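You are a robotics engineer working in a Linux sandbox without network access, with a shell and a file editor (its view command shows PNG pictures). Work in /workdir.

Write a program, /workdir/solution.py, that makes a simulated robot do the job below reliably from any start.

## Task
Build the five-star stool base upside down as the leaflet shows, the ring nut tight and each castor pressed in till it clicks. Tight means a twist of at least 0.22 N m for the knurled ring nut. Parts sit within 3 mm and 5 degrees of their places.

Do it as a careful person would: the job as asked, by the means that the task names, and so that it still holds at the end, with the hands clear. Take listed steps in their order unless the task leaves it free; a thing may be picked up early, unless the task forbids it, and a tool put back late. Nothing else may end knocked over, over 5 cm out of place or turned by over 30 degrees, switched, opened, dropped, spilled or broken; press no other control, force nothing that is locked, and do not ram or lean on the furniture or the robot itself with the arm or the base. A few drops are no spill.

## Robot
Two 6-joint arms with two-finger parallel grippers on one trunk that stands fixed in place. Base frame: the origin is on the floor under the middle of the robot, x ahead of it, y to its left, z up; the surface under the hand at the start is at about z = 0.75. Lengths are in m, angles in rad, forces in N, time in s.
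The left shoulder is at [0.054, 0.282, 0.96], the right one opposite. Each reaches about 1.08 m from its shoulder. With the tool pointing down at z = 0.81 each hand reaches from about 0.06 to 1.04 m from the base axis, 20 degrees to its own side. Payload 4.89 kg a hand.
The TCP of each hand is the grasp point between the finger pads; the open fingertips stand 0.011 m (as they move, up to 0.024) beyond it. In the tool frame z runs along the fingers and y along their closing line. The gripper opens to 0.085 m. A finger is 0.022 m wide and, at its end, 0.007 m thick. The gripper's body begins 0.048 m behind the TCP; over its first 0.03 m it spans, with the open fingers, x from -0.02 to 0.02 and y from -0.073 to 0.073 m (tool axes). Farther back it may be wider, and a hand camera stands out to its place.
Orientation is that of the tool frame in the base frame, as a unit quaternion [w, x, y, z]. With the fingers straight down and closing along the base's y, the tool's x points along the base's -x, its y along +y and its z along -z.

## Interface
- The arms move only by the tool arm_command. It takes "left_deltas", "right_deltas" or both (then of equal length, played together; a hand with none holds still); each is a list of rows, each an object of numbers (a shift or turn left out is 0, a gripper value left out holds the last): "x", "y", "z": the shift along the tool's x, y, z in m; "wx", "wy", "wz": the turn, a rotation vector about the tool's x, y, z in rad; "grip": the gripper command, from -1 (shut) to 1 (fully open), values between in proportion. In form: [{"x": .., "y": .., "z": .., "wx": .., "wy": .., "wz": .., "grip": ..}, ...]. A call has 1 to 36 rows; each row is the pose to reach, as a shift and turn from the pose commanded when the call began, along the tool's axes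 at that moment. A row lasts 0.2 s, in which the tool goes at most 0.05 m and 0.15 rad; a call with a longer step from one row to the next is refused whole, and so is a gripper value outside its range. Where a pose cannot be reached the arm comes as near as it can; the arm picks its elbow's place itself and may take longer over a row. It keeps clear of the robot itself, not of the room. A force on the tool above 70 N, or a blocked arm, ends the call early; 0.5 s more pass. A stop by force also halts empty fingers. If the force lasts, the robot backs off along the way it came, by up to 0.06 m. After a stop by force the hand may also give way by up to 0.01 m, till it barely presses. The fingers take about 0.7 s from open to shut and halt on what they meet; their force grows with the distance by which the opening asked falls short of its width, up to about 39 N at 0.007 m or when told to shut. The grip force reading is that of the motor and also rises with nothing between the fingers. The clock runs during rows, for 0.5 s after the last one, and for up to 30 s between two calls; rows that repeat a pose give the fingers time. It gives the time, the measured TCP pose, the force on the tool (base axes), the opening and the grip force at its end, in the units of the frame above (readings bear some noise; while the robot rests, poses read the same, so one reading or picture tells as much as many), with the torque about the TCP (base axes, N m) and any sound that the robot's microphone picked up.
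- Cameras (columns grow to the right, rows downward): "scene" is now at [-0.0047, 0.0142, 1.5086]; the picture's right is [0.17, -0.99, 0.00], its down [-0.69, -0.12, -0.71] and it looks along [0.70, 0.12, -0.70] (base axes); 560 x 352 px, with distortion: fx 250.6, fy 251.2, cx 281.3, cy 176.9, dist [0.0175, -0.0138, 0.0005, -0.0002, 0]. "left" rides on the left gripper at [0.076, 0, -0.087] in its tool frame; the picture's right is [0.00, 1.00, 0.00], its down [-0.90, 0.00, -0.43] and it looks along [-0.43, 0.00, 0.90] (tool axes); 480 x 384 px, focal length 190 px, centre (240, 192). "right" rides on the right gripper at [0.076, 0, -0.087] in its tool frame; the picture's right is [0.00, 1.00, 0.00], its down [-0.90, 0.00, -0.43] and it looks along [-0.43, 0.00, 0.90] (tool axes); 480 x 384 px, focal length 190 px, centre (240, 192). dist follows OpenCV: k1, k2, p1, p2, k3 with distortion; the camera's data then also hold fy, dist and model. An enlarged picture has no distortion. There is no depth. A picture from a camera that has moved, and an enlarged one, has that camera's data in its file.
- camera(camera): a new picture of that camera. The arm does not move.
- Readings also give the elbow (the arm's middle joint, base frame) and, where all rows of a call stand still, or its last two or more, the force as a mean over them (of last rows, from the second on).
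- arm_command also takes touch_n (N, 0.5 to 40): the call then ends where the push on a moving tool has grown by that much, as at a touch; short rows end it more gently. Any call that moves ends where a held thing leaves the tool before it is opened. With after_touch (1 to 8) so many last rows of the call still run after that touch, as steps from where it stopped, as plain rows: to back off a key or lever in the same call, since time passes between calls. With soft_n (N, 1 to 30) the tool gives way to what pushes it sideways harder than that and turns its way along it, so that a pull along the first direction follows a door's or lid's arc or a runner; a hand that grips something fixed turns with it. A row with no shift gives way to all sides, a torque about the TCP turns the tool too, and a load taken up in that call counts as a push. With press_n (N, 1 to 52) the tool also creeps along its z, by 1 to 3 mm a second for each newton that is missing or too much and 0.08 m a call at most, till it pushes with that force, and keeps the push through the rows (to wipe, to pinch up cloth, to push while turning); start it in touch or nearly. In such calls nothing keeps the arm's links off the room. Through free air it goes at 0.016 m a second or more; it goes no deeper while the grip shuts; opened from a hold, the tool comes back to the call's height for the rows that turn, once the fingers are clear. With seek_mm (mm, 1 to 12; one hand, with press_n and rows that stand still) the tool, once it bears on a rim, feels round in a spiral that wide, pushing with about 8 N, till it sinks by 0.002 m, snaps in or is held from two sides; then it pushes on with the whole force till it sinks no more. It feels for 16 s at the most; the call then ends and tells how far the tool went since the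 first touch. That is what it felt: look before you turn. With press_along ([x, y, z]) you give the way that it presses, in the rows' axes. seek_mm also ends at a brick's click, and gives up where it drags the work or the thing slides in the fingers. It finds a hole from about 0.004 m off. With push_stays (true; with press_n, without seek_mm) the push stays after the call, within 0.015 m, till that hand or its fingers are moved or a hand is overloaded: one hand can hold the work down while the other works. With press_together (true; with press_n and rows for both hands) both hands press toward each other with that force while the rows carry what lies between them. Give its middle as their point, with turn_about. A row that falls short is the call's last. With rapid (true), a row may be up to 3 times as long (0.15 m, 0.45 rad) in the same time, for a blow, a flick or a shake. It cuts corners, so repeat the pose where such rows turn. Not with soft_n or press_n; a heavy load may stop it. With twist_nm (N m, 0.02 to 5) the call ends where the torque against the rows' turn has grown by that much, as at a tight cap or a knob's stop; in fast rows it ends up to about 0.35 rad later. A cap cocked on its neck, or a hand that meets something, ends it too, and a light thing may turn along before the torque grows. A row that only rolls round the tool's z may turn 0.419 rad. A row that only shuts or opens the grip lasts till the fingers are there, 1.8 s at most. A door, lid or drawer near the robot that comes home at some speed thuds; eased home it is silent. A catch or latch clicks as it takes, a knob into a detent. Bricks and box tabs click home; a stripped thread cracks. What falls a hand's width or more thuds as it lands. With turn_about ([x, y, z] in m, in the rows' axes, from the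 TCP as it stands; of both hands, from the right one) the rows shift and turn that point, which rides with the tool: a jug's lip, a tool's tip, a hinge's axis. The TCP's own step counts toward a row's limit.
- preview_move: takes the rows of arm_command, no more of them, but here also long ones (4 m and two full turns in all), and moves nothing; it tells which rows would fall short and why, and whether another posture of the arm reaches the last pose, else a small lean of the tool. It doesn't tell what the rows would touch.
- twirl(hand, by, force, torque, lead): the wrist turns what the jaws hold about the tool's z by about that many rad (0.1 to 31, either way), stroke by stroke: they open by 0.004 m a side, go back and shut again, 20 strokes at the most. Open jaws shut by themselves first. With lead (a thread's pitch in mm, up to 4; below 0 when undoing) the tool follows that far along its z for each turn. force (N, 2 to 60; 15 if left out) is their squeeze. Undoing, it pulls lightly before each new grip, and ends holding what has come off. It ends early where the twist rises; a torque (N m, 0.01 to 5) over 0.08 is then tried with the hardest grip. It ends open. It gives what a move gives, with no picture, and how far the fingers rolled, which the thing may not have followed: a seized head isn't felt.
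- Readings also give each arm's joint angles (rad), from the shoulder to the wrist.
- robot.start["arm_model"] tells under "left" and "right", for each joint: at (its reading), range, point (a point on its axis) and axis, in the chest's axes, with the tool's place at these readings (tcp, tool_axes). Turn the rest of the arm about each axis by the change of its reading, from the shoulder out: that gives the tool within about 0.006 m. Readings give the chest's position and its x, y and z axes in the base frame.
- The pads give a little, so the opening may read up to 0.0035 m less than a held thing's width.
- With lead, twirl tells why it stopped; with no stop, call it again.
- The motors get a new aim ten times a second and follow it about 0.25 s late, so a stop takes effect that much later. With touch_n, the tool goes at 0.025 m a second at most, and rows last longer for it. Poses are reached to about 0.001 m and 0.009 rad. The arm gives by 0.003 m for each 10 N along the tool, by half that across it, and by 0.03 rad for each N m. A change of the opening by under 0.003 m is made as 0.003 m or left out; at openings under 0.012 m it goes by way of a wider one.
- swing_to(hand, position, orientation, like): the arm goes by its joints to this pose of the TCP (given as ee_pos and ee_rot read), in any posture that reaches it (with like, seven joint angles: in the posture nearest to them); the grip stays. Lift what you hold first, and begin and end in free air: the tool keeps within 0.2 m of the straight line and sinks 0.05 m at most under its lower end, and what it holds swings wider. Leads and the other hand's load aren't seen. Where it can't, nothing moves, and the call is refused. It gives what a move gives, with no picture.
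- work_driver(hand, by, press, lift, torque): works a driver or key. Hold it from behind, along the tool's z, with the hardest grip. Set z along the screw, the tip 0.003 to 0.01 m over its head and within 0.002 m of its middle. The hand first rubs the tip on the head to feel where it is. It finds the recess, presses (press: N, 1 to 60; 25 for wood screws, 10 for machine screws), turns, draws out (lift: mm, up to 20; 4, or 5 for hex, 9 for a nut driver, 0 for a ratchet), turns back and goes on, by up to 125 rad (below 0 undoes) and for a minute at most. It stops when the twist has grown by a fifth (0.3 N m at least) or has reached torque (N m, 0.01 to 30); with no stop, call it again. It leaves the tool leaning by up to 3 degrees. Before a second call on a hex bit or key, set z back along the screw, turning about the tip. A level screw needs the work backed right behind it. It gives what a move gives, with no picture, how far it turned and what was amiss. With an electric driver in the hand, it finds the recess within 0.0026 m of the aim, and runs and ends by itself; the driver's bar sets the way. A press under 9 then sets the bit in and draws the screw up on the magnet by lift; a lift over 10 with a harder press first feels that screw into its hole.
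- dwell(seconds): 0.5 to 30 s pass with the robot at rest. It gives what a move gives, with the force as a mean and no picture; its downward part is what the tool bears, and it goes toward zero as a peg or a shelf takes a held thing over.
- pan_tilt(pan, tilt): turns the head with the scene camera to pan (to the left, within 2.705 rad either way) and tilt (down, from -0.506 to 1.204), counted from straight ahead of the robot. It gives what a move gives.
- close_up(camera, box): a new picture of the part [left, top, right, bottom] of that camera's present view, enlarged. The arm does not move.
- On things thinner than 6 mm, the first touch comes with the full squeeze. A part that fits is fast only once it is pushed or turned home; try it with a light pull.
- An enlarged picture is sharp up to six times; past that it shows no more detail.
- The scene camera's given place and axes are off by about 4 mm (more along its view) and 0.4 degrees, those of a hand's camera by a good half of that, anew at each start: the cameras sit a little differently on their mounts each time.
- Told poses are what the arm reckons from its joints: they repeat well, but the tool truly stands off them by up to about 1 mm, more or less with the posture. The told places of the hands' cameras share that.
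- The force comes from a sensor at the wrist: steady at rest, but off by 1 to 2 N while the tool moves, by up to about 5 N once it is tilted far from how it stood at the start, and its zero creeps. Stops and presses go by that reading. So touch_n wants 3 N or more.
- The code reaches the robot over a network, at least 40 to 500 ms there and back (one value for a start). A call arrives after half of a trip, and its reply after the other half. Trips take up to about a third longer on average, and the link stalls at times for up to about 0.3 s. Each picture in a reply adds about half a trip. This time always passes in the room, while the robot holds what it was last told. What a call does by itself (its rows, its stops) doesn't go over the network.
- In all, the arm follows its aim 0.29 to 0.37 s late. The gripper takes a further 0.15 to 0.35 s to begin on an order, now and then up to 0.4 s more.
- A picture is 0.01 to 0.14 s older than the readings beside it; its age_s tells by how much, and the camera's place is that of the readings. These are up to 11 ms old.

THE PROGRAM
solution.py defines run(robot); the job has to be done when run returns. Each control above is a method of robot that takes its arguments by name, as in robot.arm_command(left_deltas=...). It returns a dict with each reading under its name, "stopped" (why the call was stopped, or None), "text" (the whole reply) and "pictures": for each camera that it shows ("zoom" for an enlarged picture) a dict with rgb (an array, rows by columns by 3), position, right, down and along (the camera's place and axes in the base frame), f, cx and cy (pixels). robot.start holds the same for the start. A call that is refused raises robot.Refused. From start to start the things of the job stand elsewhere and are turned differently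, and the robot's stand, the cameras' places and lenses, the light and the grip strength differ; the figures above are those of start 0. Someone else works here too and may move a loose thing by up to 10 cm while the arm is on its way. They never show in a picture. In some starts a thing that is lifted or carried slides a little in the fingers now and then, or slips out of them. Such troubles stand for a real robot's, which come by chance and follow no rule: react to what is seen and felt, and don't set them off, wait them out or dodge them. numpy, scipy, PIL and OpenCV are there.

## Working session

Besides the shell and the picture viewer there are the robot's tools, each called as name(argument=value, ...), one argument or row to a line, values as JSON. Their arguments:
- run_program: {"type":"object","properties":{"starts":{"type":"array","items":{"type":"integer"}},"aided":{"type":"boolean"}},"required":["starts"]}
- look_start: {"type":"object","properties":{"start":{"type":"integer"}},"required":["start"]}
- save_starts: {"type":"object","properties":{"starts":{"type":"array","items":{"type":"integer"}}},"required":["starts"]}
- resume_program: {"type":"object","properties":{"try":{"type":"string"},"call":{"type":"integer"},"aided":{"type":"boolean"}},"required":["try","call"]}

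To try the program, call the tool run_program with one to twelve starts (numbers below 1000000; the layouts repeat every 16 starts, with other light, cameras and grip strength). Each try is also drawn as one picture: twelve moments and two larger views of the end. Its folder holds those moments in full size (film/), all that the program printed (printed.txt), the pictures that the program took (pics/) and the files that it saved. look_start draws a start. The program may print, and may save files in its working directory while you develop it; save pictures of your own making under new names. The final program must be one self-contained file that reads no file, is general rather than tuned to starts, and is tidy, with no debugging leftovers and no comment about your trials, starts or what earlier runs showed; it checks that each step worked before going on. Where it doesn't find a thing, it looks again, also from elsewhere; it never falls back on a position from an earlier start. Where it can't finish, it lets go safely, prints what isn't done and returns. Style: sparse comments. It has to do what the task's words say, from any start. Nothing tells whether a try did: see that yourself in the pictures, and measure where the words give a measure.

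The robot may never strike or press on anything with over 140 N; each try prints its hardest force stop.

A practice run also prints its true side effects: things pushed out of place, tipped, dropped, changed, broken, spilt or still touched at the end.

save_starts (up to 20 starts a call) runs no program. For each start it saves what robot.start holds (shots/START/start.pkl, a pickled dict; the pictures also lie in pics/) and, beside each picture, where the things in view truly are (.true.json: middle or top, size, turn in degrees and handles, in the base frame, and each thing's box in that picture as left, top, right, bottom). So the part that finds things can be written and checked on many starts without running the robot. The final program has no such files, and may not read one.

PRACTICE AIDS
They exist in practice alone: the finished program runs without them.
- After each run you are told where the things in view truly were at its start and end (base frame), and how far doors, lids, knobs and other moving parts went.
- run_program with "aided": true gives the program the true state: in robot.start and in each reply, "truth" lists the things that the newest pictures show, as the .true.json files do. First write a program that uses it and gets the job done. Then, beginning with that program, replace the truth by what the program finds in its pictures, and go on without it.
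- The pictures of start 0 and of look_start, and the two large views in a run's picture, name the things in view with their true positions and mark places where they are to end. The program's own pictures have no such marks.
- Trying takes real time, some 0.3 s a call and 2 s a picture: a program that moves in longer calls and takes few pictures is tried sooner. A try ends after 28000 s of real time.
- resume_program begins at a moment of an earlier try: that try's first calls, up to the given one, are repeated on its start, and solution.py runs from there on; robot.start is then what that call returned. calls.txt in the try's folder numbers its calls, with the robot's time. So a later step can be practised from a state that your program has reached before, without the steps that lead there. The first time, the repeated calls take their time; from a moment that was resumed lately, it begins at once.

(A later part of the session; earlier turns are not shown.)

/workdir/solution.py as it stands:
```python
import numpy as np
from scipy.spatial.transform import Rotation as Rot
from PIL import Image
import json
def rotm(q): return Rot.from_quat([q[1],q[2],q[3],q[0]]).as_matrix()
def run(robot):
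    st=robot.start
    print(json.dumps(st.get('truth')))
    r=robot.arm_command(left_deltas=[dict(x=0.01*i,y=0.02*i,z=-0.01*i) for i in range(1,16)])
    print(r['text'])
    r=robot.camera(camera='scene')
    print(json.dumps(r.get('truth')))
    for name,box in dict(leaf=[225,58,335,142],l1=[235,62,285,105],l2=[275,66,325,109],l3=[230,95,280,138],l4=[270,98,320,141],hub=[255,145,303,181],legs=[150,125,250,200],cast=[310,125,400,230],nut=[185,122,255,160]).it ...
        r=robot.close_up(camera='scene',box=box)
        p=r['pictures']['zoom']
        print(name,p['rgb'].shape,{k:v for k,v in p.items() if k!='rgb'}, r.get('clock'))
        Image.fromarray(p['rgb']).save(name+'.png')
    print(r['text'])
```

run_program(
  starts=[0],
  aided=true,
)

```text
start 0: the program ran to its end; ended at 9 s after 11 calls; force stops 0; side effects: none; picture: runs/002_start0/film.png
truly, at the start (base frame, m): slotted hub middle [0.823, 0.167, 0.783], turned -49.0 degrees; aluminium leg middle [0.607, 0.524, 0.777], turned -90.0 degrees; nylon sleeve middle [0.579, -0.253, 0.771], turned -141.0 degrees; aluminium leg middle [0.663, 0.524, 0.777], turned -90.0 degrees; nylon sleeve middle [0.763, -0.091, 0.771], turned -55.0 degrees; aluminium leg middle [0.719, 0.524, 0.777], turned -90.0 degrees; nylon sleeve middle [0.715, -0.09, 0.771], turned -56.0 degrees; aluminium leg middle [0.775, 0.524, 0.777], turned -90.0 degrees; nylon sleeve middle [0.796, -0.011, 0.762], turned 110.0 degrees; aluminium leg middle [0.831, 0.524, 0.777], turned -90.0 degrees; nylon sleeve middle [0.897, -0.112, 0.771], turned -69.0 degrees; retaining plate middle [0.922, 0.57, 0.767], turned -90.0 degrees; push-in castor middle [0.591, -0.164, 0.785], turned 168.0 degrees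; push-in castor middle [0.668, -0.158, 0.803], turned -91.0 degrees; push-in castor middle [0.819, -0.256, 0.783], turned -62.0 degrees; push-in castor middle [1.004, -0.111, 0.774], turned 104.0 degrees
truly, at the end (base frame, m): slotted hub middle [0.823, 0.167, 0.783], turned -49.0 degrees; aluminium leg middle [0.607, 0.524, 0.777], turned -90.0 degrees; nylon sleeve middle [0.579, -0.253, 0.771], turned -141.0 degrees; aluminium leg middle [0.663, 0.524, 0.777], turned -90.0 degrees; nylon sleeve middle [0.763, -0.091, 0.771], turned -55.0 degrees; aluminium leg middle [0.719, 0.524, 0.777], turned -90.0 degrees; nylon sleeve middle [0.715, -0.09, 0.771], turned -56.0 degrees; aluminium leg middle [0.775, 0.524, 0.777], turned -90.0 degrees; nylon sleeve middle [0.796, -0.011, 0.762], turned 110.0 degrees; aluminium leg middle [0.831, 0.524, 0.777], turned -90.0 degrees; nylon sleeve middle [0.897, -0.112, 0.771], turned -69.0 degrees; retaining plate middle [0.922, 0.57, 0.767], turned -90.0 degrees; push-in castor middle [0.591, -0.164, 0.785], turned 168.0 degrees; push-in castor middle [0.668, -0.158, 0.803], turned -91.0 degrees; push-in castor middle [0.819, -0.256, 0.783], turned -62.0 degrees; push-in castor middle [1.004, -0.111, 0.774], turned 104.0 degrees
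004, -0.111, 0.774], "size": [0.058, 0.049, 0.083], "yaw": 104.0, "tilt": 90, "foot_top_z": [0.75, 0.799]}]
leaf (350, 560, 3) {'position': array([-0.0047,  0.0142,  1.5086]), 'right': array([ 0.1713, -0.9852,  0.    ]), 'down': array([-0.6924, -0.1204, -0.7114]), 'along': array([ 0.7009,  0.1218, -0.7028]), 'f': 1050.7, 'cx': 285.2, 'cy': 495.8, 'age_s': 0.053} None
l1 (350, 560, 3) {'position': array([-0.0047,  0.0142,  1.5086]), 'right': array([ 0.1713, -0.9852,  0.    ]), 'down': array([-0.6924, -0.1204, -0.7114]), 'along': array([ 0.7009,  0.1218, -0.7028]), 'f': 2054.9, 'cx': 454.3, 'cy': 937.5, 'age_s': 0.029} None
l2 (350, 560, 3) {'position': array([-0.0047,  0.0142,  1.5086]), 'right': array([ 0.1713, -0.9852,  0.    ]), 'down': array([-0.6924, -0.1204, -0.7114]), 'along': array([ 0.7009,  0.1218, -0.7028]), 'f': 2050.9, 'cx': 127.1, 'cy': 903.5, 'age_s': 0.031} None
l3 (350, 560, 3) {'position': array([-0.0047,  0.0142,  1.5086]), 'right': array([ 0.1713, -0.9852,  0.    ]), 'down': array([-0.6924, -0.1204, -0.7114]), 'along': array([ 0.7009,  0.1218, -0.7028]), 'f': 2047.0, 'cx': 494.4, 'cy': 666.4, 'age_s': 0.033} None
l4 (350, 560, 3) {'position': array([-0.0047,  0.0142,  1.5086]), 'right': array([ 0.1713, -0.9852,  0.    ]), 'down': array([-0.6924, -0.1204, -0.7114]), 'along': array([ 0.7009,  0.1218, -0.7028]), 'f': 2047.0, 'cx': 168.3, 'cy': 642.2, 'age_s': 0.025} None
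hub (350, 560, 3) {'position': array([-0.0047,  0.0142,  1.5086]), 'right': array([ 0.1713, -0.9852,  0.    ]), 'down': array([-0.6924, -0.1204, -0.7114]), 'along': array([ 0.7009,  0.1218, -0.7028]), 'f': 2439.6, 'cx': 302.2, 'cy': 310.0, 'age_s': 0.037} None
legs (350, 560, 3) {'position': array([-0.0047,  0.0142,  1.5086]), 'right': array([ 0.1713, -0.9852,  0.    ]), 'down': array([-0.6924, -0.1204, -0.7114]), 'along': array([ 0.7009,  0.1218, -0.7028]), 'f': 1172.9, 'cx': 659.1, 'cy': 242.0, 'age_s': 0.046} None
cast (350, 560, 3) {'position': array([-0.0047,  0.0142,  1.5086]), 'right': array([ 0.1713, -0.9852,  0.    ]), 'down': array([-0.6924, -0.1204, -0.7114]), 'along': array([ 0.7009,  0.1218, -0.7028]), 'f': 838.1, 'cx': 34.1, 'cy': 172.8, 'age_s': 0.032} None
nut (350, 560, 3) {'position': array([-0.0047,  0.0142,  1.5086]), 'right': array([ 0.1713, -0.9852,  0.    ]), 'down': array([-0.6924, -0.1204, -0.7114]), 'along': array([ 0.7009,  0.1218, -0.7028]), 'f': 2011.4, 'cx': 770.7, 'cy': 462.1, 'age_s': 0.024} None
8.03 times; it has an f, cx and cy of its own
```

```bash
cd /workdir/runs/002_start0; ls -R . | head -60; cat calls.txt; head -c 9000 printed.txt; python3 -c "
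from PIL import Image
import numpy as np
a=[np.array(Image.open(n+'.png').convert('RGB')) for n in ['l1','l2','l3','l4','hub','legs','cast','nut']]
Image.fromarray(np.vstack([np.hstack(a[0:2]),np.hstack(a[2:4])])).save('/workdir/pics/a.png')
Image.fromarray(np.vstack([np.hstack(a[4:6]),np.hstack(a[6:8])])).save('/workdir/pics/b.png')
"
```

```text
.:
calls.txt
cast.png
film
film.png
hub.png
l1.png
l2.png
l3.png
l4.png
leaf.png
legs.png
nut.png
pics
printed.txt
solution.py

./film:
00_0s.png
01_0s.png
02_0s.png
03_4s.png
04_4s.png
05_4s.png
06_4s.png
07_4s.png
08_4s.png
09_9s.png
10_9s.png
11_9s.png

./pics:
000_left.json
000_left.png
000_right.json
000_right.png
000_scene.json
000_scene.png
002_scene.json
002_scene.png
003_zoom.json
003_zoom.png
004_zoom.json
004_zoom.png
005_zoom.json
005_zoom.png
006_zoom.json
006_zoom.png
007_zoom.json
007_zoom.png
008_zoom.json
008_zoom.png
009_zoom.json
009_zoom.png
010_zoom.json
010_zoom.png
011_zoom.json
011_zoom.png
1 3.9 s arm_command
2 4.1 s camera
3 4.5 s close_up
4 5.1 s close_up
5 5.6 s close_up
6 6.2 s close_up
7 6.7 s close_up
8 7.2 s close_up
9 7.7 s close_up
10 8.2 s close_up
11 8.8 s close_up
[{"name": "slotted hub", "centre": [0.823, 0.167, 0.783], "size": [0.12, 0.114, 0.066], "yaw": -49.0, "tilt": 0, "foot_top_z": [0.75, 0.816]}, {"name": "aluminium leg", "centre": [0.607, 0.524, 0.777], "size": [0.182, 0.032, 0.036], "yaw": -90.0, "tilt": 0, "foot_top_z": [0.759, 0.795]}, {"name": "nylon sleeve", "centre": [0.579, -0.253, 0.771], "size": [0.023, 0.023, 0.024], "yaw": -141.0, "tilt": 0, "foot_top_z": [0.759, 0.782]}, {"name": "aluminium leg", "centre": [0.663, 0.524, 0.777], "size": [0.182, 0.032, 0.036], "yaw": -90.0, "tilt": 0, "foot_top_z": [0.759, 0.795]}, {"name": "nylon sleeve", "centre": [0.763, -0.091, 0.771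], "size": [0.023, 0.023, 0.024], "yaw": -55.0, "tilt": 0, "foot_top_z": [0.759, 0.782]}, {"name": "aluminium leg", "centre": [0.719, 0.524, 0.777], "size": [0.182, 0.032, 0.036], "yaw": -90.0, "tilt": 0, "foot_top_z": [0.759, 0.795]}, {"name": "nylon sleeve", "centre": [0.715, -0.09, 0.771], "size": [0.023, 0.023, 0.024], "yaw": -56.0, "tilt": 0, "foot_top_z": [0.759, 0.782]}, {"name": "aluminium leg", "centre": [0.775, 0.524, 0.777], "size": [0.182, 0.032, 0.036], "yaw": -90.0, "tilt": 0, "foot_top_z": [0.759, 0.795]}, {"name": "nylon sleeve", "centre": [0.796, -0.011, 0.762], "size": [0.023, 0.023, 0.024], "yaw": 110.0, "tilt": 0, "foot_top_z": [0.75, 0.773]}, {"name": "aluminium leg", "centre": [0.831, 0.524, 0.777], "size": [0.182, 0.032, 0.036], "yaw": -90.0, "tilt": 0, "foot_top_z": [0.759, 0.795]}, {"name": "nylon sleeve", "centre": [0.897, -0.112, 0.771], "size": [0.023, 0.023, 0.024], "yaw": -69.0, "tilt": 0, "foot_top_z": [0.759, 0.782]}, {"name": "retaining plate", "centre": [0.922, 0.57, 0.767], "size": [0.098, 0.098, 0.016], "yaw": -90.0, "tilt": 0, "foot_top_z": [0.759, 0.775]}, {"name": "push-in castor", "centre": [0.591, -0.164, 0.785], "size": [0.058, 0.049, 0.083], "yaw": 168.0, "tilt": 92, "foot_top_z": [0.759, 0.811]}, {"name": "push-in castor", "centre": [0.668, -0.158, 0.803], "size": [0.058, 0.049, 0.083], "yaw": -91.0, "tilt": 3, "foot_top_z": [0.76, 0.846]}, {"name": "push-in castor", "centre": [0.819, -0.256, 0.783], "size": [0.058, 0.049, 0.083], "yaw": -62.0, "tilt": 90, "foot_top_z": [0.759, 0.808]}, {"name": "push-in castor", "centre": [1.004, -0.111, 0.774], "size": [0.058, 0.049, 0.083], "yaw": 104.0, "tilt": 90, "foot_top_z": [0.75, 0.799]}]
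clock: 3.9
left_ee_pos: [0.5269, 0.5571, 1.1825]
left_ee_rot: [0.001, 0.001, 1.0, -0.001]
left_contact_force: [0.4, -0.3, 0.0]
left_wrist_torque: [0.03, 0.08, 0.01]
left_finger_gap: 0.0852
left_grasp_force: 0.1
left_joint angles: [-0.565, -0.052, 0.0, 1.522, 1.47, 1.567, -0.567]
left_elbow: [0.0451, 0.4021, 1.3841]
right_ee_pos: [0.7126, -0.2809, 1.0165]
right_ee_rot: [0.0, 0.001, 1.0, 0.0]
right_contact_force: [0.3, -0.3, 0.1]
right_wrist_torque: [0.05, 0.06, -0.01]
right_finger_gap: 0.0852
right_grasp_force: 0.1
right_joint angles: [0.007, 0.417, 0.0, 1.386, 1.803, 1.571, 0.009]
right_elbow: [0.2321, -0.4121, 1.3491]
left joints allow a turn about the tool's z of: [2.443, -3.491]
chest position: [0.0, -0.0001, 0.9599]
chest axes: [[1.0, 0.0001, 0.0], [-0.0001, 1.0, 0.0], [0.0, 0.0, 1.0]]
head pan, tilt: [0.173, 0.78]
[{"name": "slotted hub", "centre": [0.823, 0.167, 0.783], "size": [0.12, 0.114, 0.066], "yaw": -49.0, "tilt": 0, "foot_top_z": [0.75, 0.816]}, {"name": "aluminium leg", "centre": [0.607, 0.524, 0.777], "size": [0.182, 0.032, 0.036], "yaw": -90.0, "tilt": 0, "foot_top_z": [0.759, 0.795]}, {"name": "nylon sleeve", "centre": [0.579, -0.253, 0.771], "size": [0.023, 0.023, 0.024], "yaw": -141.0, "tilt": 0, "foot_top_z": [0.759, 0.782]}, {"name": "aluminium leg", "centre": [0.663, 0.524, 0.777], "size": [0.182, 0.032, 0.036], "yaw": -90.0, "tilt": 0, "foot_top_z": [0.759, 0.795]}, {"name": "nylon sleeve", "centre": [0.763, -0.091, 0.771], "size": [0.023, 0.023, 0.024], "yaw": -55.0, "tilt": 0, "foot_top_z": [0.759, 0.782]}, {"name": "aluminium leg", "centre": [0.719, 0.524, 0.777], "size": [0.182, 0.032, 0.036], "yaw": -90.0, "tilt": 0, "foot_top_z": [0.759, 0.795]}, {"name": "nylon sleeve", "centre": [0.715, -0.09, 0.771], "size": [0.023, 0.023, 0.024], "yaw":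 -56.0, "tilt": 0, "foot_top_z": [0.759, 0.782]}, {"name": "aluminium leg", "centre": [0.775, 0.524, 0.777], "size": [0.182, 0.032, 0.036], "yaw": -90.0, "tilt": 0, "foot_top_z": [0.759, 0.795]}, {"name": "nylon sleeve", "centre": [0.796, -0.011, 0.762], "size": [0.023, 0.023, 0.024], "yaw": 110.0, "tilt": 0, "foot_top_z": [0.75, 0.773]}, {"name": "aluminium leg", "centre": [0.831, 0.524, 0.777], "size": [0.182, 0.032, 0.036], "yaw": -90.0, "tilt": 0, "foot_top_z": [0.759, 0.795]}, {"name": "nylon sleeve", "centre": [0.897, -0.112, 0.771], "size": [0.023, 0.023, 0.024], "yaw": -69.0, "tilt": 0, "foot_top_z": [0.759, 0.782]}, {"name": "retaining plate", "centre": [0.922, 0.57, 0.767], "size": [0.098, 0.098, 0.016], "yaw": -90.0, "tilt": 0, "foot_top_z": [0.759, 0.775]}, {"name": "push-in castor", "centre": [0.591, -0.164, 0.785], "size": [0.058, 0.049, 0.083], "yaw": 168.0, "tilt": 92, "foot_top_z": [0.759, 0.811]}, {"name": "push-in castor", "centre": [0.668, -0.158, 0.803], "size": [0.058, 0.049, 0.083], "yaw": -91.0, "tilt": 3, "foot_top_z": [0.76, 0.846]}, {"name": "push-in castor", "centre": [0.819, -0.256, 0.783], "size": [0.058, 0.049, 0.083], "yaw": -62.0, "tilt": 90, "foot_top_z": [0.759, 0.808]}, {"name": "push-in castor", "centre": [1.004, -0.111, 0.774], "size": [0.058, 0.049, 0.083], "yaw": 104.0, "tilt": 90, "foot_top_z": [0.75, 0.799]}]
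leaf (350, 560, 3) {'position': array([-0.0047,  0.0142,  1.5086]), 'right': array([ 0.1713, -0.9852,  0.    ]), 'down': array([-0.6924, -0.1204, -0.7114]), 'along': array([ 0.7009,  0.1218, -0.7028]), 'f': 1050.7, 'cx': 285.2, 'cy': 495.8, 'age_s': 0.053} None
l1 (350, 560, 3) {'position': array([-0.0047,  0.0142,  1.5086]), 'right': array([ 0.1713, -0.9852,  0.    ]), 'down': array([-0.6924, -0.1204, -0.7114]), 'along': array([ 0.7009,  0.1218, -0.7028]), 'f': 2054.9, 'cx': 454.3, 'cy': 937.5, 'age_s': 0.029} None
l2 (350, 560, 3) {'position': array([-0.0047,  0.0142,  1.5086]), 'right': array([ 0.1713, -0.9852,  0.    ]), 'down': array([-0.6924, -0.1204, -0.7114]), 'along': array([ 0.7009,  0.1218, -0.7028]), 'f': 2050.9, 'cx': 127.1, 'cy': 903.5, 'age_s': 0.031} None
l3 (350, 560, 3) {'position': array([-0.0047,  0.0142,  1.5086]), 'right': array([ 0.1713, -0.9852,  0.    ]), 'down': array([-0.6924, -0.1204, -0.7114]), 'along': array([ 0.7009,  0.1218, -0.7028]), 'f': 2047.0, 'cx': 494.4, 'cy': 666.4, 'age_s': 0.033} None
l4 (350, 560, 3) {'position': array([-0.0047,  0.0142,  1.5086]), 'right': array([ 0.1713, -0.9852,  0.    ]), 'down': array([-0.6924, -0.1204, -0.7114]), 'along': array([ 0.7009,  0.1218, -0.7028]), 'f': 2047.0, 'cx': 168.3, 'cy': 642.2, 'age_s': 0.025} None
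hub (350, 560, 3) {'position': array([-0.0047,  0.0142,  1.5086]), 'right': array([ 0.1713, -0.9852,  0.    ]), 'down': array([-0.6924, -0.1204, -0.7114]), 'along': array([ 0.7009,  0.1218, -0.7028]), 'f': 2439.6, 'cx': 302.2, 'cy': 310.0, 'age_s': 0.037} None
legs (350, 560, 3) {'position': array([-0.0047,  0.0142,  1.5086]), 'right': array([ 0.1713, -0.9852,  0.    ]), 'down': array([-0.6924, -0.1204, -0.7114]), 'along': array([ 0.7009,  0.1218, -0.7028]), 'f': 1172.9, 'cx': 659.1, 'cy': 242.0, 'age_s': 0.046} None
cast (350, 560, 3) {'position': array([-0.0047,  0.0142,  1.5086]), 'right': array([ 0.1713, -0.9852,  0.    ]), 'down': array([-0.6924, -0.1204, -0.7114]), 'along': array([ 0.7009,  0.1218, -0.7028]), 'f': 838.1, 'cx': 34.1, 'cy': 172.8, 'age_s': 0.032} None
nut (350, 560, 3) {'position': array([-0.0047,  0.0142,  1.5086]), 'right': array([ 0.1713, -0.9852,  0.    ]), 'down': array([-0.6924, -0.1204, -0.7114]), 'along': array([ 0.7009,  0.1218, -0.7028]), 'f': 2011.4, 'cx': 770.7, 'cy': 462.1, 'age_s': 0.024} None
8.03 times; it has an f, cx and cy of its own
```

View /workdir/pics/a.png

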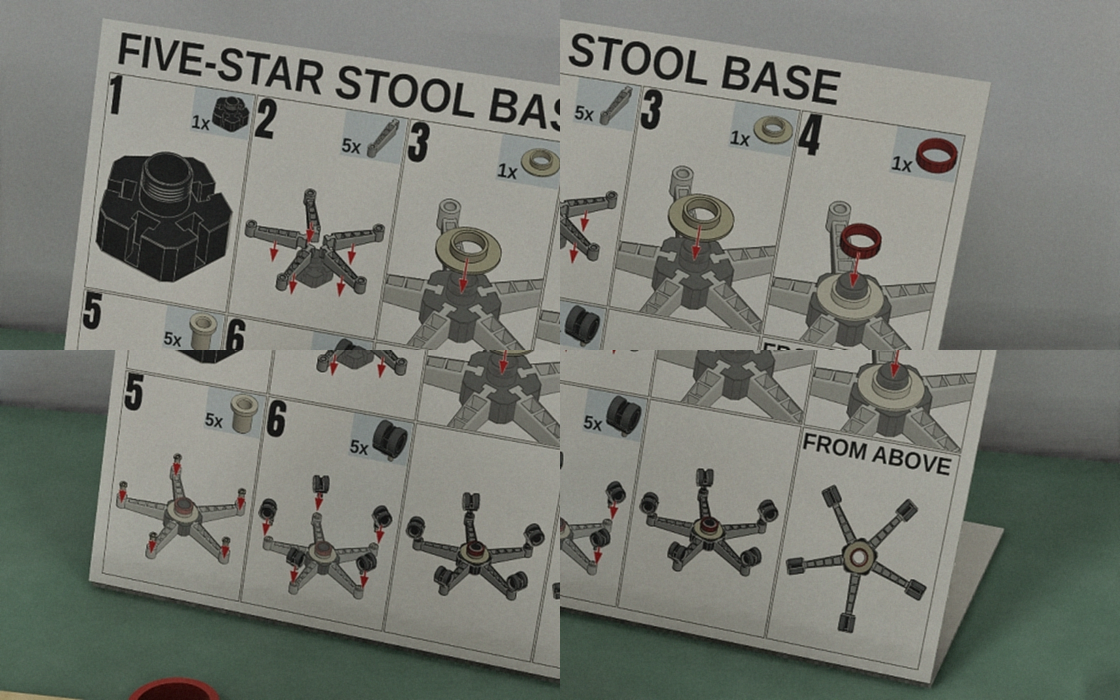

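View /workdir/pics/b.png

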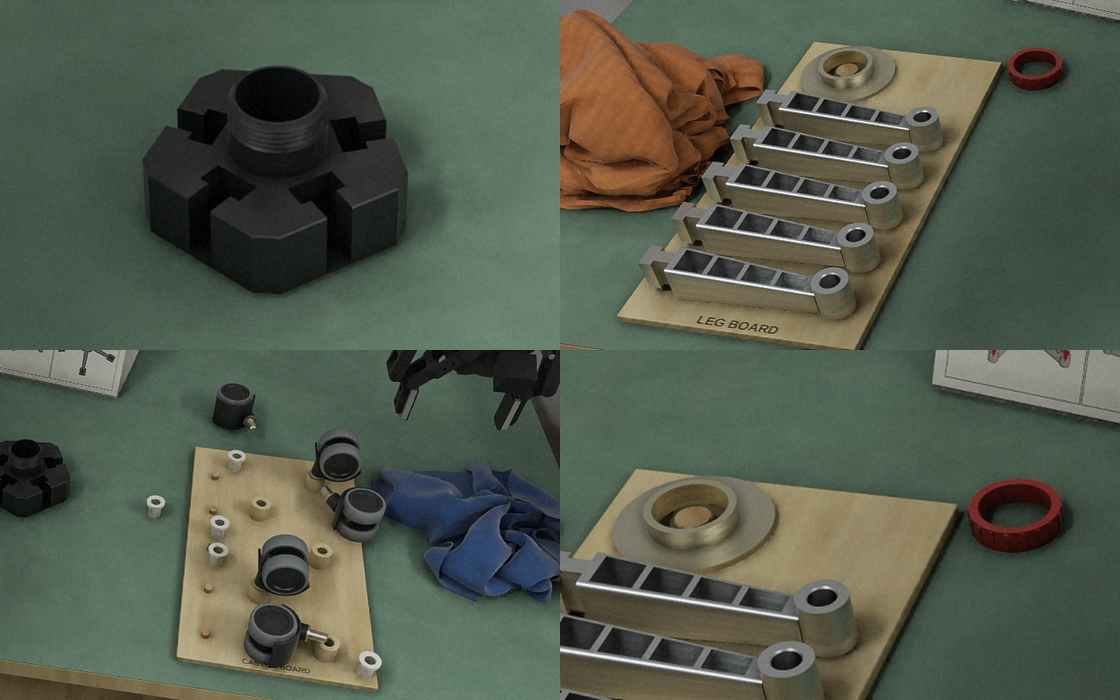

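```bash
cd /workdir; python3 -c "
import pickle,numpy as np
from scipy.spatial.transform import Rotation as Rot
np.set_printoptions(precision=4,suppress=True,linewidth=200)
for s in range(8):
    d=pickle.load(open(f'shots/{s}/start.pkl','rb'))
    for h in ['left','right']:
        q=d[h+'_ee_rot'];R=Rot.from_quat([*q[1:],q[0]]).as_matrix();p=d['pictures'][h]
        print(s,h,R.T@(p['position']-d[h+'_ee_pos']),R.T@p['right'],R.T@p['along'],{k:v for k,v in p.items() if k not in('rgb','position','right','down','along')},p['rgb'].shape)
"
mkdir -p dev; cat > dev/base.py <<'E'
import numpy as np, json, pickle
from scipy.spatial.transform import Rotation as Rot
from PIL import Image
np.set_printoptions(precision=4,suppress=True,linewidth=200)
def rotm(q): return Rot.from_quat([q[1],q[2],q[3],q[0]]).as_matrix()
DOWN=np.diag([-1.,1,-1])
def rz(a): return Rot.from_rotvec([0,0,a]).as_matrix()
def ry(a): return Rot.from_rotvec([0,a,0]).as_matrix()
def rx(a): return Rot.from_rotvec([a,0,0]).as_matrix()
CAMP=np.array([0.076,0,-0.087]); CAMA=np.array([-0.43,0,0.903])
class B:
    def __init__(s,robot): s.r=robot; s.st=robot.start; s.shots=[]
    def pose(s,h): return np.array(s.st[h+'_ee_pos']),rotm(s.st[h+'_ee_rot'])
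    def move(s,h,p,R,grip=None,v=0.045,**kw):
        for it in range(5):
            p0,R0=s.pose(h)
            d=R0.T@(np.array(p)-p0); w=Rot.from_matrix(R0.T@R).as_rotvec()
            n=max(1,int(np.ceil(max(np.linalg.norm(d)/v,np.linalg.norm(w)/0.14))))
            rows=[dict(zip(('x','y','z','wx','wy','wz'),map(float,np.r_[d,w]*i/n))) for i in range(1,min(n,36)+1)]
            if grip is not None: rows[0]['grip']=grip
            s.st=s.r.arm_command(**{h+'_deltas':rows},**kw)
            if n<=36 or s.st['stopped']: break
        if s.st['stopped']: print('stopped',s.st['stopped'])
        return s.st
    def look(s,h,target,dist,yaw,tilt):
        R=rz(yaw)@DOWN@ry(tilt)
        c=np.array(target)-R@CAMA*dist
        s.move(h,c-R@CAMP,R)
        print('look',h,s.pose(h)[0]-(c-R@CAMP),s.st[h+'_joint angles'])
    def snap(s,h,name,zoom=1,at=(240,192)):
        if zoom==1: p=s.r.camera(camera=h)['pictures'][h]
        else: p=s.r.close_up(camera=h,box=[at[0]-240/zoom,at[1]-192/zoom,at[0]+240/zoom,at[1]+192/zoom])['pictures']['zoom']
        p=dict(p); p['name']=name; p['hand']=h; p['pos']=s.st[h+'_ee_pos']; p['rot']=s.st[h+'_ee_rot']; p['q']=s.st[h+'_joint angles']
        s.shots.append(p)
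    def save(s): pickle.dump(s.shots,open('shots.pkl','wb'))
E
cat dev/base.py > solution.py; cat >> solution.py <<'E'
def run(robot):
    b=B(robot)
    hub=[0.823,0.167,0.785]
    for yaw,tilt,d in [(0,0.44,0.26),(1.5,0.44,0.26),(-1.5,0.44,0.26),(-2.4,0,0.26),(-1.2,0,0.26),(0,0,0.26),(1.2,0,0.26),(2.6,0,0.26),(0.6,-0.5,0.28)]:
        b.look('left',hub,d,yaw,tilt); b.snap('left','hub',3.5)
    print(b.st.keys(), b.st['pictures'].keys())
    b.snap('left','wide')
    leg=[0.607,0.524,0.78]
    for yaw,tilt,d in [(0,0.44,0.26),(0,0,0.26),(0,-0.7,0.3),(1.5,0,0.26),(1.2,-0.4,0.3),(-1.5,0,0.26),(-1.2,-0.4,0.33)]:
        b.look('left',leg,d,yaw,tilt); b.snap('left','leg',3)
    for t,n,z in ([0.922,0.57,0.767],'plate',4),([0.955,0.41,0.76],'nut',4):
      for yaw,tilt,d in [(0,0.44,0.26),(0,-0.4,0.3),(1.5,0,0.26),(-1.5,0,0.26)]:
        b.look('left',t,d,yaw,tilt); b.snap('left',n,z)
    for t,n,z in ([0.668,-0.158,0.803],'cup',4),([0.591,-0.164,0.785],'cside',4),([1.004,-0.111,0.774],'cside2',4),([0.796,-0.011,0.762],'sleeve',6):
      for yaw,tilt,d in [(0,0.44,0.26),(0,-0.5,0.32),(1.5,-0.2,0.28),(-1.5,-0.2,0.28)]:
        b.look('right',t,d,yaw,tilt); b.snap('right',n,z)
    b.save()
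E
```

```text
0 left [ 0.0754 -0.001  -0.087 ] [ 0.0028  1.     -0.0018] [-0.43    0.0028  0.9029] {'f': 190.2, 'cx': 240.0, 'cy': 192.0, 'age_s': 0.026} (384, 480, 3)
0 right [ 0.0765  0.0018 -0.0878] [ 0.0027  1.     -0.0016] [-0.4302  0.0026  0.9028] {'f': 190.2, 'cx': 240.0, 'cy': 192.0, 'age_s': 0.025} (384, 480, 3)
1 left [ 0.0752 -0.001  -0.0868] [-0.002   1.      0.0006] [-0.432  -0.0014  0.9019] {'f': 190.2, 'cx': 240.0, 'cy': 192.0, 'age_s': 0.028} (384, 480, 3)
1 right [ 0.0764  0.0018 -0.0881] [-0.0022  1.      0.0002] [-0.4322 -0.0011  0.9018] {'f': 190.2, 'cx': 240.0, 'cy': 192.0, 'age_s': 0.025} (384, 480, 3)
2 left [ 0.0751 -0.0013 -0.0868] [ 0.0003  1.     -0.0026] [-0.4311  0.0024  0.9022] {'f': 190.2, 'cx': 240.0, 'cy': 192.0, 'age_s': 0.042} (384, 480, 3)
2 right [ 0.0767  0.002  -0.0876] [ 0.0009  1.     -0.0011] [-0.4308  0.0014  0.9024] {'f': 190.2, 'cx': 240.0, 'cy': 192.0, 'age_s': 0.044} (384, 480, 3)
3 left [ 0.0753 -0.0011 -0.0863] [-0.0002  1.      0.0017] [-0.4293 -0.0016  0.9032] {'f': 190.2, 'cx': 240.0, 'cy': 192.0, 'age_s': 0.099} (384, 480, 3)
3 right [ 0.0764  0.0022 -0.0881] [-0.0013  1.      0.0018] [-0.4279 -0.0022  0.9038] {'f': 190.2, 'cx': 240.0, 'cy': 192.0, 'age_s': 0.128} (384, 480, 3)
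4 left [ 0.0749 -0.0011 -0.0864] [0.0012 1.     0.0009] [-0.4297 -0.0003  0.903 ] {'f': 190.2, 'cx': 240.0, 'cy': 192.0, 'age_s': 0.13} (384, 480, 3)
4 right [ 0.0765  0.002  -0.0878] [ 0.0007  1.     -0.    ] [-0.4288  0.0003  0.9035] {'f': 190.2, 'cx': 240.0, 'cy': 192.0, 'age_s': 0.124} (384, 480, 3)
5 left [ 0.0754 -0.0011 -0.0864] [-0.0018  1.     -0.0005] [-0.4302 -0.0004  0.9027] {'f': 190.2, 'cx': 240.0, 'cy': 192.0, 'age_s': 0.029} (384, 480, 3)
5 right [ 0.0762  0.0019 -0.088 ] [-0.0017  1.     -0.0002] [-0.4297 -0.0004  0.903 ] {'f': 190.2, 'cx': 240.0, 'cy': 192.0, 'age_s': 0.018} (384, 480, 3)
6 left [ 0.0751 -0.001  -0.0865] [ 0.0007  1.     -0.0014] [-0.4294  0.0017  0.9031] {'f': 190.2, 'cx': 240.0, 'cy': 192.0, 'age_s': 0.046} (384, 480, 3)
6 right [ 0.0766  0.002  -0.0877] [-0.0005  1.     -0.0019] [-0.4308  0.0015  0.9024] {'f': 190.2, 'cx': 240.0, 'cy': 192.0, 'age_s': 0.043} (384, 480, 3)
7 left [ 0.0752 -0.0012 -0.0869] [-0.0006  1.     -0.0007] [-0.4288  0.0004  0.9034] {'f': 190.2, 'cx': 240.0, 'cy': 192.0, 'age_s': 0.049} (384, 480, 3)
7 right [ 0.0764  0.0019 -0.0879] [ 0.0002  1.     -0.002 ] [-0.4303  0.002   0.9027] {'f': 190.2, 'cx': 240.0, 'cy': 192.0, 'age_s': 0.045} (384, 480, 3)
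```

run_program(
  starts=[0],
)

```text
start 0: the program ran to its end; ended at 139 s after 81 calls; force stops 0; side effects: none; picture: runs/003_start0/film.png
truly, at the start (base frame, m): slotted hub middle [0.823, 0.167, 0.783], turned -49.0 degrees; aluminium leg middle [0.607, 0.524, 0.777], turned -90.0 degrees; nylon sleeve middle [0.579, -0.253, 0.771], turned -141.0 degrees; aluminium leg middle [0.663, 0.524, 0.777], turned -90.0 degrees; nylon sleeve middle [0.763, -0.091, 0.771], turned -55.0 degrees; aluminium leg middle [0.719, 0.524, 0.777], turned -90.0 degrees; nylon sleeve middle [0.715, -0.09, 0.771], turned -56.0 degrees; aluminium leg middle [0.775, 0.524, 0.777], turned -90.0 degrees; nylon sleeve middle [0.796, -0.011, 0.762], turned 110.0 degrees; aluminium leg middle [0.831, 0.524, 0.777], turned -90.0 degrees; nylon sleeve middle [0.897, -0.112, 0.771], turned -69.0 degrees; retaining plate middle [0.922, 0.57, 0.767], turned -90.0 degrees; push-in castor middle [0.591, -0.164, 0.785], turned 168.0 degrees; push-in castor middle [0.668, -0.158, 0.803], turned -91.0 degrees; push-in castor middle [0.819, -0.256, 0.783], turned -62.0 degrees; push-in castor middle [1.004, -0.111, 0.774], turned 104.0 degrees
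truly, at the end (base frame, m): slotted hub middle [0.823, 0.167, 0.783], turned -49.0 degrees; aluminium leg middle [0.607, 0.524, 0.777], turned -90.0 degrees; aluminium leg middle [0.663, 0.524, 0.777], turned -90.0 degrees; nylon sleeve middle [0.763, -0.091, 0.771], turned -55.0 degrees; aluminium leg middle [0.719, 0.524, 0.777], turned -90.0 degrees; nylon sleeve middle [0.715, -0.09, 0.771], turned -56.0 degrees; aluminium leg middle [0.775, 0.524, 0.777], turned -90.0 degrees; nylon sleeve middle [0.796, -0.011, 0.762], turned 110.0 degrees; aluminium leg middle [0.831, 0.524, 0.777], turned -90.0 degrees; nylon sleeve middle [0.897, -0.112, 0.771], turned -69.0 degrees; retaining plate middle [0.922, 0.57, 0.767], turned -90.0 degrees; push-in castor middle [0.591, -0.164, 0.785], turned 168.0 degrees; push-in castor middle [0.668, -0.158, 0.803], turned -91.0 degrees; push-in castor middle [0.819, -0.256, 0.783], turned -62.0 degrees; push-in castor middle [1.004, -0.111, 0.774], turned 104.0 degrees; push-in castor middle [0.877, -0.234, 0.803], turned -91.0 degrees
.457, 0.171, 0.0, 1.96, 2.135, 1.576, -0.457]
look left [ 0.0021 -0.0002  0.0009] [-0.958, -0.105, 0.0, 2.786, 3.124, 1.026, -0.84]
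look left [-0.0004  0.0003 -0.0003] [-0.374, 0.234, 0.0, 1.883, 2.11, 1.567, 1.129]
look left [ 0.      0.0008 -0.0002] [-0.084, 0.134, 0.0, 2.122, 2.447, 1.929, 1.086]
look left [ 0.0008 -0.0003 -0.0001] [-0.49, 0.264, 0.0, 1.843, 2.103, 1.571, -1.993]
look left [-0.      0.0002  0.0001] [-0.855, 0.243, 0.0, 1.812, 1.862, 1.216, -2.087]
look left [-0.0837  0.0171  0.0062] [-0.342, 1.278, 0.0, 0.04, 1.045, 1.653, -0.586]
look left [-0.0007  0.0002 -0.0002] [-0.431, 0.571, 0.0, 1.578, 2.512, 1.407, -0.401]
look left [ 0.0004  0.0002 -0.0002] [-0.288, 1.035, 0.0, 0.59, 1.625, 1.571, 1.215]
look left [ 0.0003 -0.0005  0.0014] [-0.365, 1.087, 0.0, 0.483, 1.574, 1.574, -1.871]
look left [-0.0535  0.1547  0.0042] [-0.293, 1.311, 0.0, 0.026, 1.274, 1.656, -1.482]
look left [-0.0005  0.0007  0.0012] [-0.187, 0.614, 0.0, 1.532, 2.543, 1.492, -0.169]
look left [ 0.     -0.0012  0.0002] [-0.098, 1.175, 0.0, 0.332, 1.508, 1.573, 1.4]
look left [-0.0002  0.0004 -0.0006] [-0.182, 1.173, 0.0, 0.333, 1.504, 1.567, -1.684]
look right [-0.0006 -0.0012  0.0001] [0.168, 0.766, 0.0, 0.941, 1.272, 1.499, 0.15]
look right [ 0.0011  0.002  -0.0005] [0.344, 0.082, 0.0, 2.236, 2.791, 1.735, 0.305]
look right [-0.0008 -0.0009  0.0011] [0.005, 0.346, 0.0, 1.665, 2.026, 1.375, -1.494]
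look right [0.0003 0.     0.0002] [0.382, 0.562, 0.0, 1.316, 1.817, 1.756, 1.89]
look right [-0.0001 -0.0001  0.0002] [0.178, 0.585, 0.0, 1.295, 1.447, 1.494, 0.161]
look right [-0.0001  0.0002  0.0008] [0.398, -0.04, 0.0, 2.421, 2.847, 1.759, 0.356]
look right [ 0.0005  0.0006 -0.0005] [0.0, 0.206, 0.0, 1.904, 2.122, 1.377, -1.503]
look right [0.     0.0002 0.0004] [0.421, 0.428, 0.0, 1.574, 1.934, 1.759, 1.93]
look right [-0.1908  0.0098  0.0055] [0.213, 1.276, 0.0, 0.031, 1.101, 1.52, 0.843]
look right [ 0.0002 -0.0004  0.0002] [0.25, 0.768, 0.0, 1.276, 2.532, 1.696, 0.227]
look right [-0.0272  0.0147 -0.0016] [0.066, 1.292, 0.0, 0.101, 1.529, 1.351, -1.154]
look right [-0.0201 -0.09   -0.0011] [0.166, 1.34, 0.0, 0.03, 1.62, 1.552, -0.11]
look right [ 0.1426 -0.1084  0.0148] [0.175, 1.337, 0.0, 0.026, 1.585, 1.555, -0.087]
look right [-0.0003  0.001   0.0001] [0.503, 0.529, 0.0, 1.728, 2.704, 1.803, 0.456]
look right [0.0004 0.0002 0.0002] [0.201, 0.773, 0.0, 1.096, 1.918, 1.379, -1.299]
look right [ 0.0008 -0.0002 -0.0012] [0.482, 1.306, 0.0, 0.037, 1.264, 1.752, 1.995]
```

```bash
cd /workdir; ls runs; cat runs/003_start0/printed.txt | cut -c1-400; cat > dev/sheet.py <<'E'
import numpy as np, cv2
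from PIL import Image
def sheet(ims,path,cols=3,scale=1):
    ims=[cv2.resize(i,None,fx=scale,fy=scale,interpolation=cv2.INTER_AREA if scale<1 else cv2.INTER_CUBIC) if scale!=1 else i for i in ims]
    h=max(i.shape[0] for i in ims); w=max(i.shape[1] for i in ims)
    rows=(len(ims)+cols-1)//cols
    out=np.zeros((rows*h,cols*w,3),np.uint8)
    for k,i in enumerate(ims):
        if i.ndim==2: i=np.dstack([i]*3)
        out[k//cols*h:k//cols*h+i.shape[0],k%cols*w:k%cols*w+i.shape[1]]=i
    Image.fromarray(out).save(path)
def gam(i,g=0.6): return (255*(i/255.)**g).astype(np.uint8)
E
cd dev; python3 -c "
from sheet import *
import pickle
S=pickle.load(open('../runs/003_start0/shots.pkl','rb'))
sheet([gam(s['rgb']) for s in S if s['name']=='hub'],'../pics/a.png')
"
```

```text
002_start0
003_start0
look left [-0.0309  0.0154  0.016 ] [0.12, 1.215, 0.0, 0.091, 0.948, 1.531, 0.112]
look left [-0.0001  0.0005  0.    ] [-0.021, 0.764, 0.0, 1.091, 1.812, 1.127, 1.477]
look left [-0.002   0.0377 -0.0001] [0.087, 1.234, 0.0, 0.099, 0.935, 1.388, 0.394]
look left [-0.0269 -0.0149  0.0001] [0.093, 1.265, 0.0, 0.035, 0.899, 1.415, 0.264]
look left [ 0.0001 -0.0001 -0.0004] [0.115, 0.754, 0.0, 1.061, 1.812, 1.576, -1.08]
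look left [-0.0003  0.      0.0006] [0.161, 0.719, 0.0, 1.121, 1.84, 1.571, 0.162]
look left [-0.0005 -0.      0.0005] [0.197, 0.806, 0.0, 0.967, 1.775, 1.569, 1.391]
look left [ 0.0001 -0.0003 -0.0004] [0.169, 0.923, 0.0, 0.756, 1.676, 1.569, 2.775]
look left [-0.      0.0006 -0.0002] [0.398, 0.625, 0.0, 1.52, 2.436, 1.988, 0.932]
dict_keys(['stopped', 'text', 'clock', 'left_ee_pos', 'left_ee_rot', 'left_contact_force', 'left_wrist_torque', 'left_finger_gap', 'left_grasp_force', 'left_joint angles', 'left_elbow', 'right_ee_pos', 'right_ee_rot', 'right_contact_force', 'right_wrist_torque', 'right_finger_gap', 'right_grasp_force', 'right_joint angles', 'right_elbow', "left joints allow a turn about the tool's z of", 'chest po
look left [0.0005 0.0002 0.0003] [-0.349, 0.536, 0.0, 1.393, 1.511, 1.712, -0.323]
look left [0.0003 0.0003 0.0002] [-0.457, 0.171, 0.0, 1.96, 2.135, 1.576, -0.457]
look left [ 0.0021 -0.0002  0.0009] [-0.958, -0.105, 0.0, 2.786, 3.124, 1.026, -0.84]
look left [-0.0004  0.0003 -0.0003] [-0.374, 0.234, 0.0, 1.883, 2.11, 1.567, 1.129]
look left [ 0.      0.0008 -0.0002] [-0.084, 0.134, 0.0, 2.122, 2.447, 1.929, 1.086]
look left [ 0.0008 -0.0003 -0.0001] [-0.49, 0.264, 0.0, 1.843, 2.103, 1.571, -1.993]
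look left [-0.      0.0002  0.0001] [-0.855, 0.243, 0.0, 1.812, 1.862, 1.216, -2.087]
look left [-0.0837  0.0171  0.0062] [-0.342, 1.278, 0.0, 0.04, 1.045, 1.653, -0.586]
look left [-0.0007  0.0002 -0.0002] [-0.431, 0.571, 0.0, 1.578, 2.512, 1.407, -0.401]
look left [ 0.0004  0.0002 -0.0002] [-0.288, 1.035, 0.0, 0.59, 1.625, 1.571, 1.215]
look left [ 0.0003 -0.0005  0.0014] [-0.365, 1.087, 0.0, 0.483, 1.574, 1.574, -1.871]
look left [-0.0535  0.1547  0.0042] [-0.293, 1.311, 0.0, 0.026, 1.274, 1.656, -1.482]
look left [-0.0005  0.0007  0.0012] [-0.187, 0.614, 0.0, 1.532, 2.543, 1.492, -0.169]
look left [ 0.     -0.0012  0.0002] [-0.098, 1.175, 0.0, 0.332, 1.508, 1.573, 1.4]
look left [-0.0002  0.0004 -0.0006] [-0.182, 1.173, 0.0, 0.333, 1.504, 1.567, -1.684]
look right [-0.0006 -0.0012  0.0001] [0.168, 0.766, 0.0, 0.941, 1.272, 1.499, 0.15]
look right [ 0.0011  0.002  -0.0005] [0.344, 0.082, 0.0, 2.236, 2.791, 1.735, 0.305]
look right [-0.0008 -0.0009  0.0011] [0.005, 0.346, 0.0, 1.665, 2.026, 1.375, -1.494]
look right [0.0003 0.     0.0002] [0.382, 0.562, 0.0, 1.316, 1.817, 1.756, 1.89]
look right [-0.0001 -0.0001  0.0002] [0.178, 0.585, 0.0, 1.295, 1.447, 1.494, 0.161]
look right [-0.0001  0.0002  0.0008] [0.398, -0.04, 0.0, 2.421, 2.847, 1.759, 0.356]
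look right [ 0.0005  0.0006 -0.0005] [0.0, 0.206, 0.0, 1.904, 2.122, 1.377, -1.503]
look right [0.     0.0002 0.0004] [0.421, 0.428, 0.0, 1.574, 1.934, 1.759, 1.93]
look right [-0.1908  0.0098  0.0055] [0.213, 1.276, 0.0, 0.031, 1.101, 1.52, 0.843]
look right [ 0.0002 -0.0004  0.0002] [0.25, 0.768, 0.0, 1.276, 2.532, 1.696, 0.227]
look right [-0.0272  0.0147 -0.0016] [0.066, 1.292, 0.0, 0.101, 1.529, 1.351, -1.154]
look right [-0.0201 -0.09   -0.0011] [0.166, 1.34, 0.0, 0.03, 1.62, 1.552, -0.11]
look right [ 0.1426 -0.1084  0.0148] [0.175, 1.337, 0.0, 0.026, 1.585, 1.555, -0.087]
look right [-0.0003  0.001   0.0001] [0.503, 0.529, 0.0, 1.728, 2.704, 1.803, 0.456]
look right [0.0004 0.0002 0.0002] [0.201, 0.773, 0.0, 1.096, 1.918, 1.379, -1.299]
look right [ 0.0008 -0.0002 -0.0012] [0.482, 1.306, 0.0, 0.037, 1.264, 1.752, 1.995]
```

View /workdir/pics/a.png

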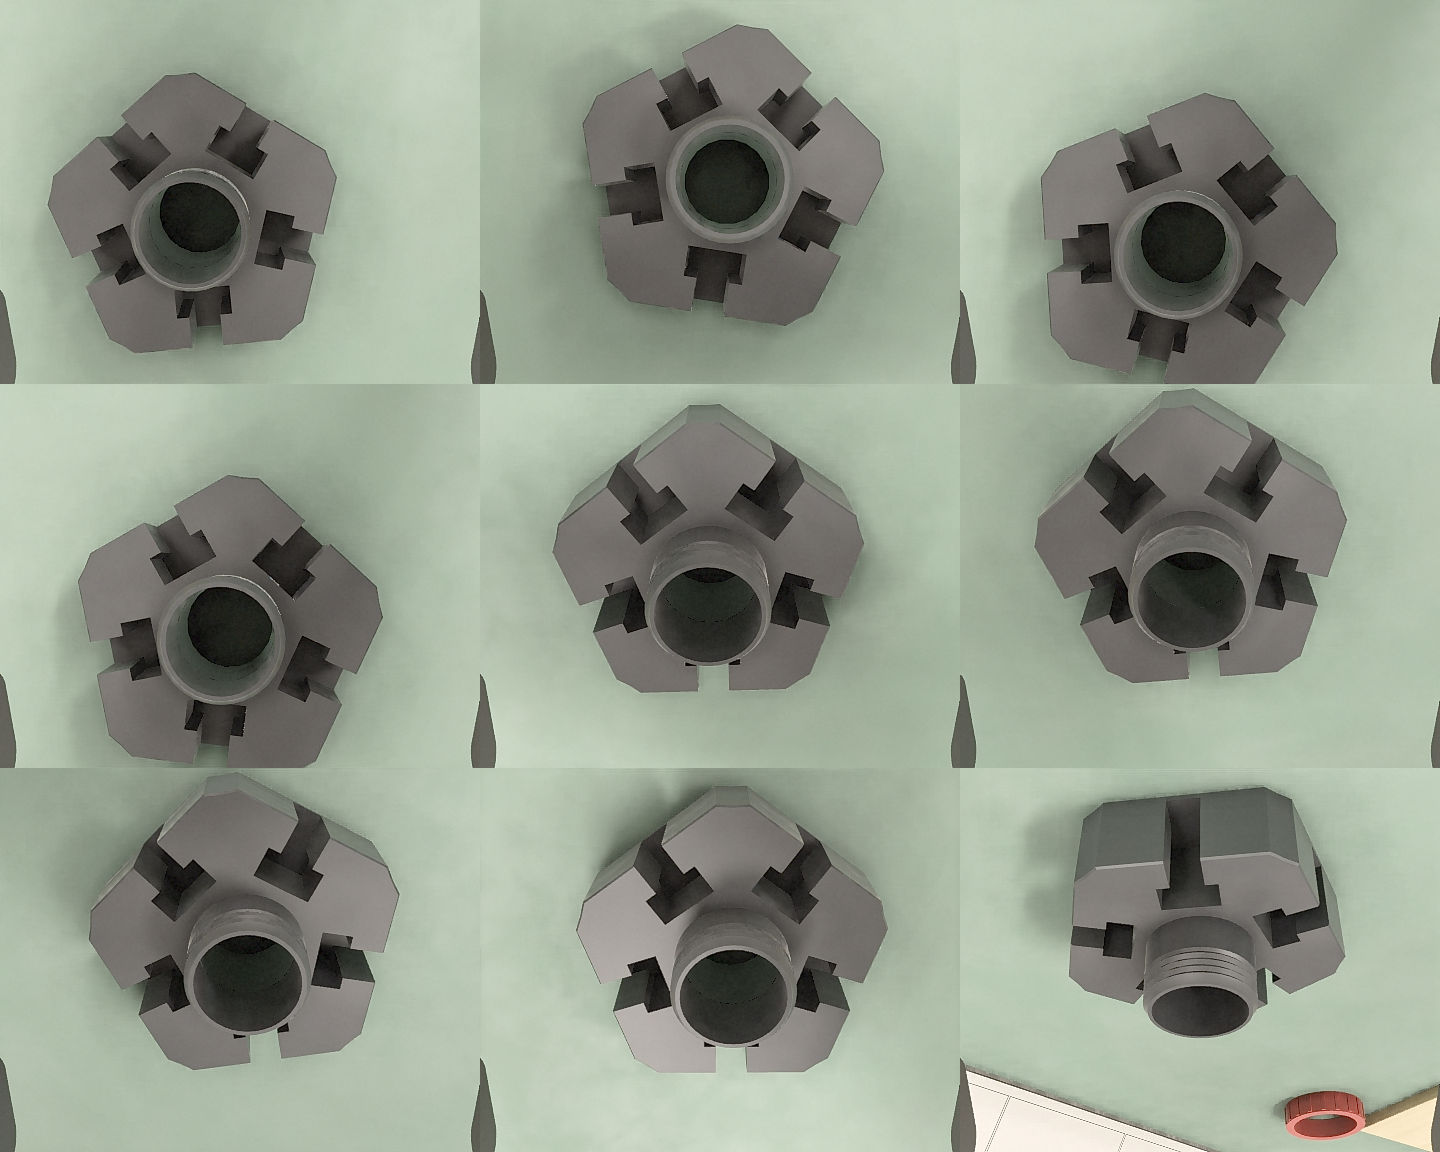

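```bash
cd /workdir/dev; python3 -c "
from sheet import *
import pickle
S=pickle.load(open('../runs/003_start0/shots.pkl','rb'))
sheet([s['rgb'] for s in S if s['name'] in('leg','wide')]+[s['rgb'] for s in S if s['name']=='plate'][1:3]+[s['rgb'] for s in S if s['name']=='nut'][1:3],'../pics/a.png')
sheet([gam(s['rgb'],.8) for s in S if s['name'] in('cup','cside')]+[s['rgb'] for s in S if s['name']=='cside2'][1:3]+[s['rgb'] for s in S if s['name']=='sleeve'][1:3],'../pics/b.png')
"; grep -o "chest po.*" ../runs/003_start0/printed.txt
```

```text
chest position', 'chest axes', 'head pan, tilt', 'pictures']) dict_keys([])
```

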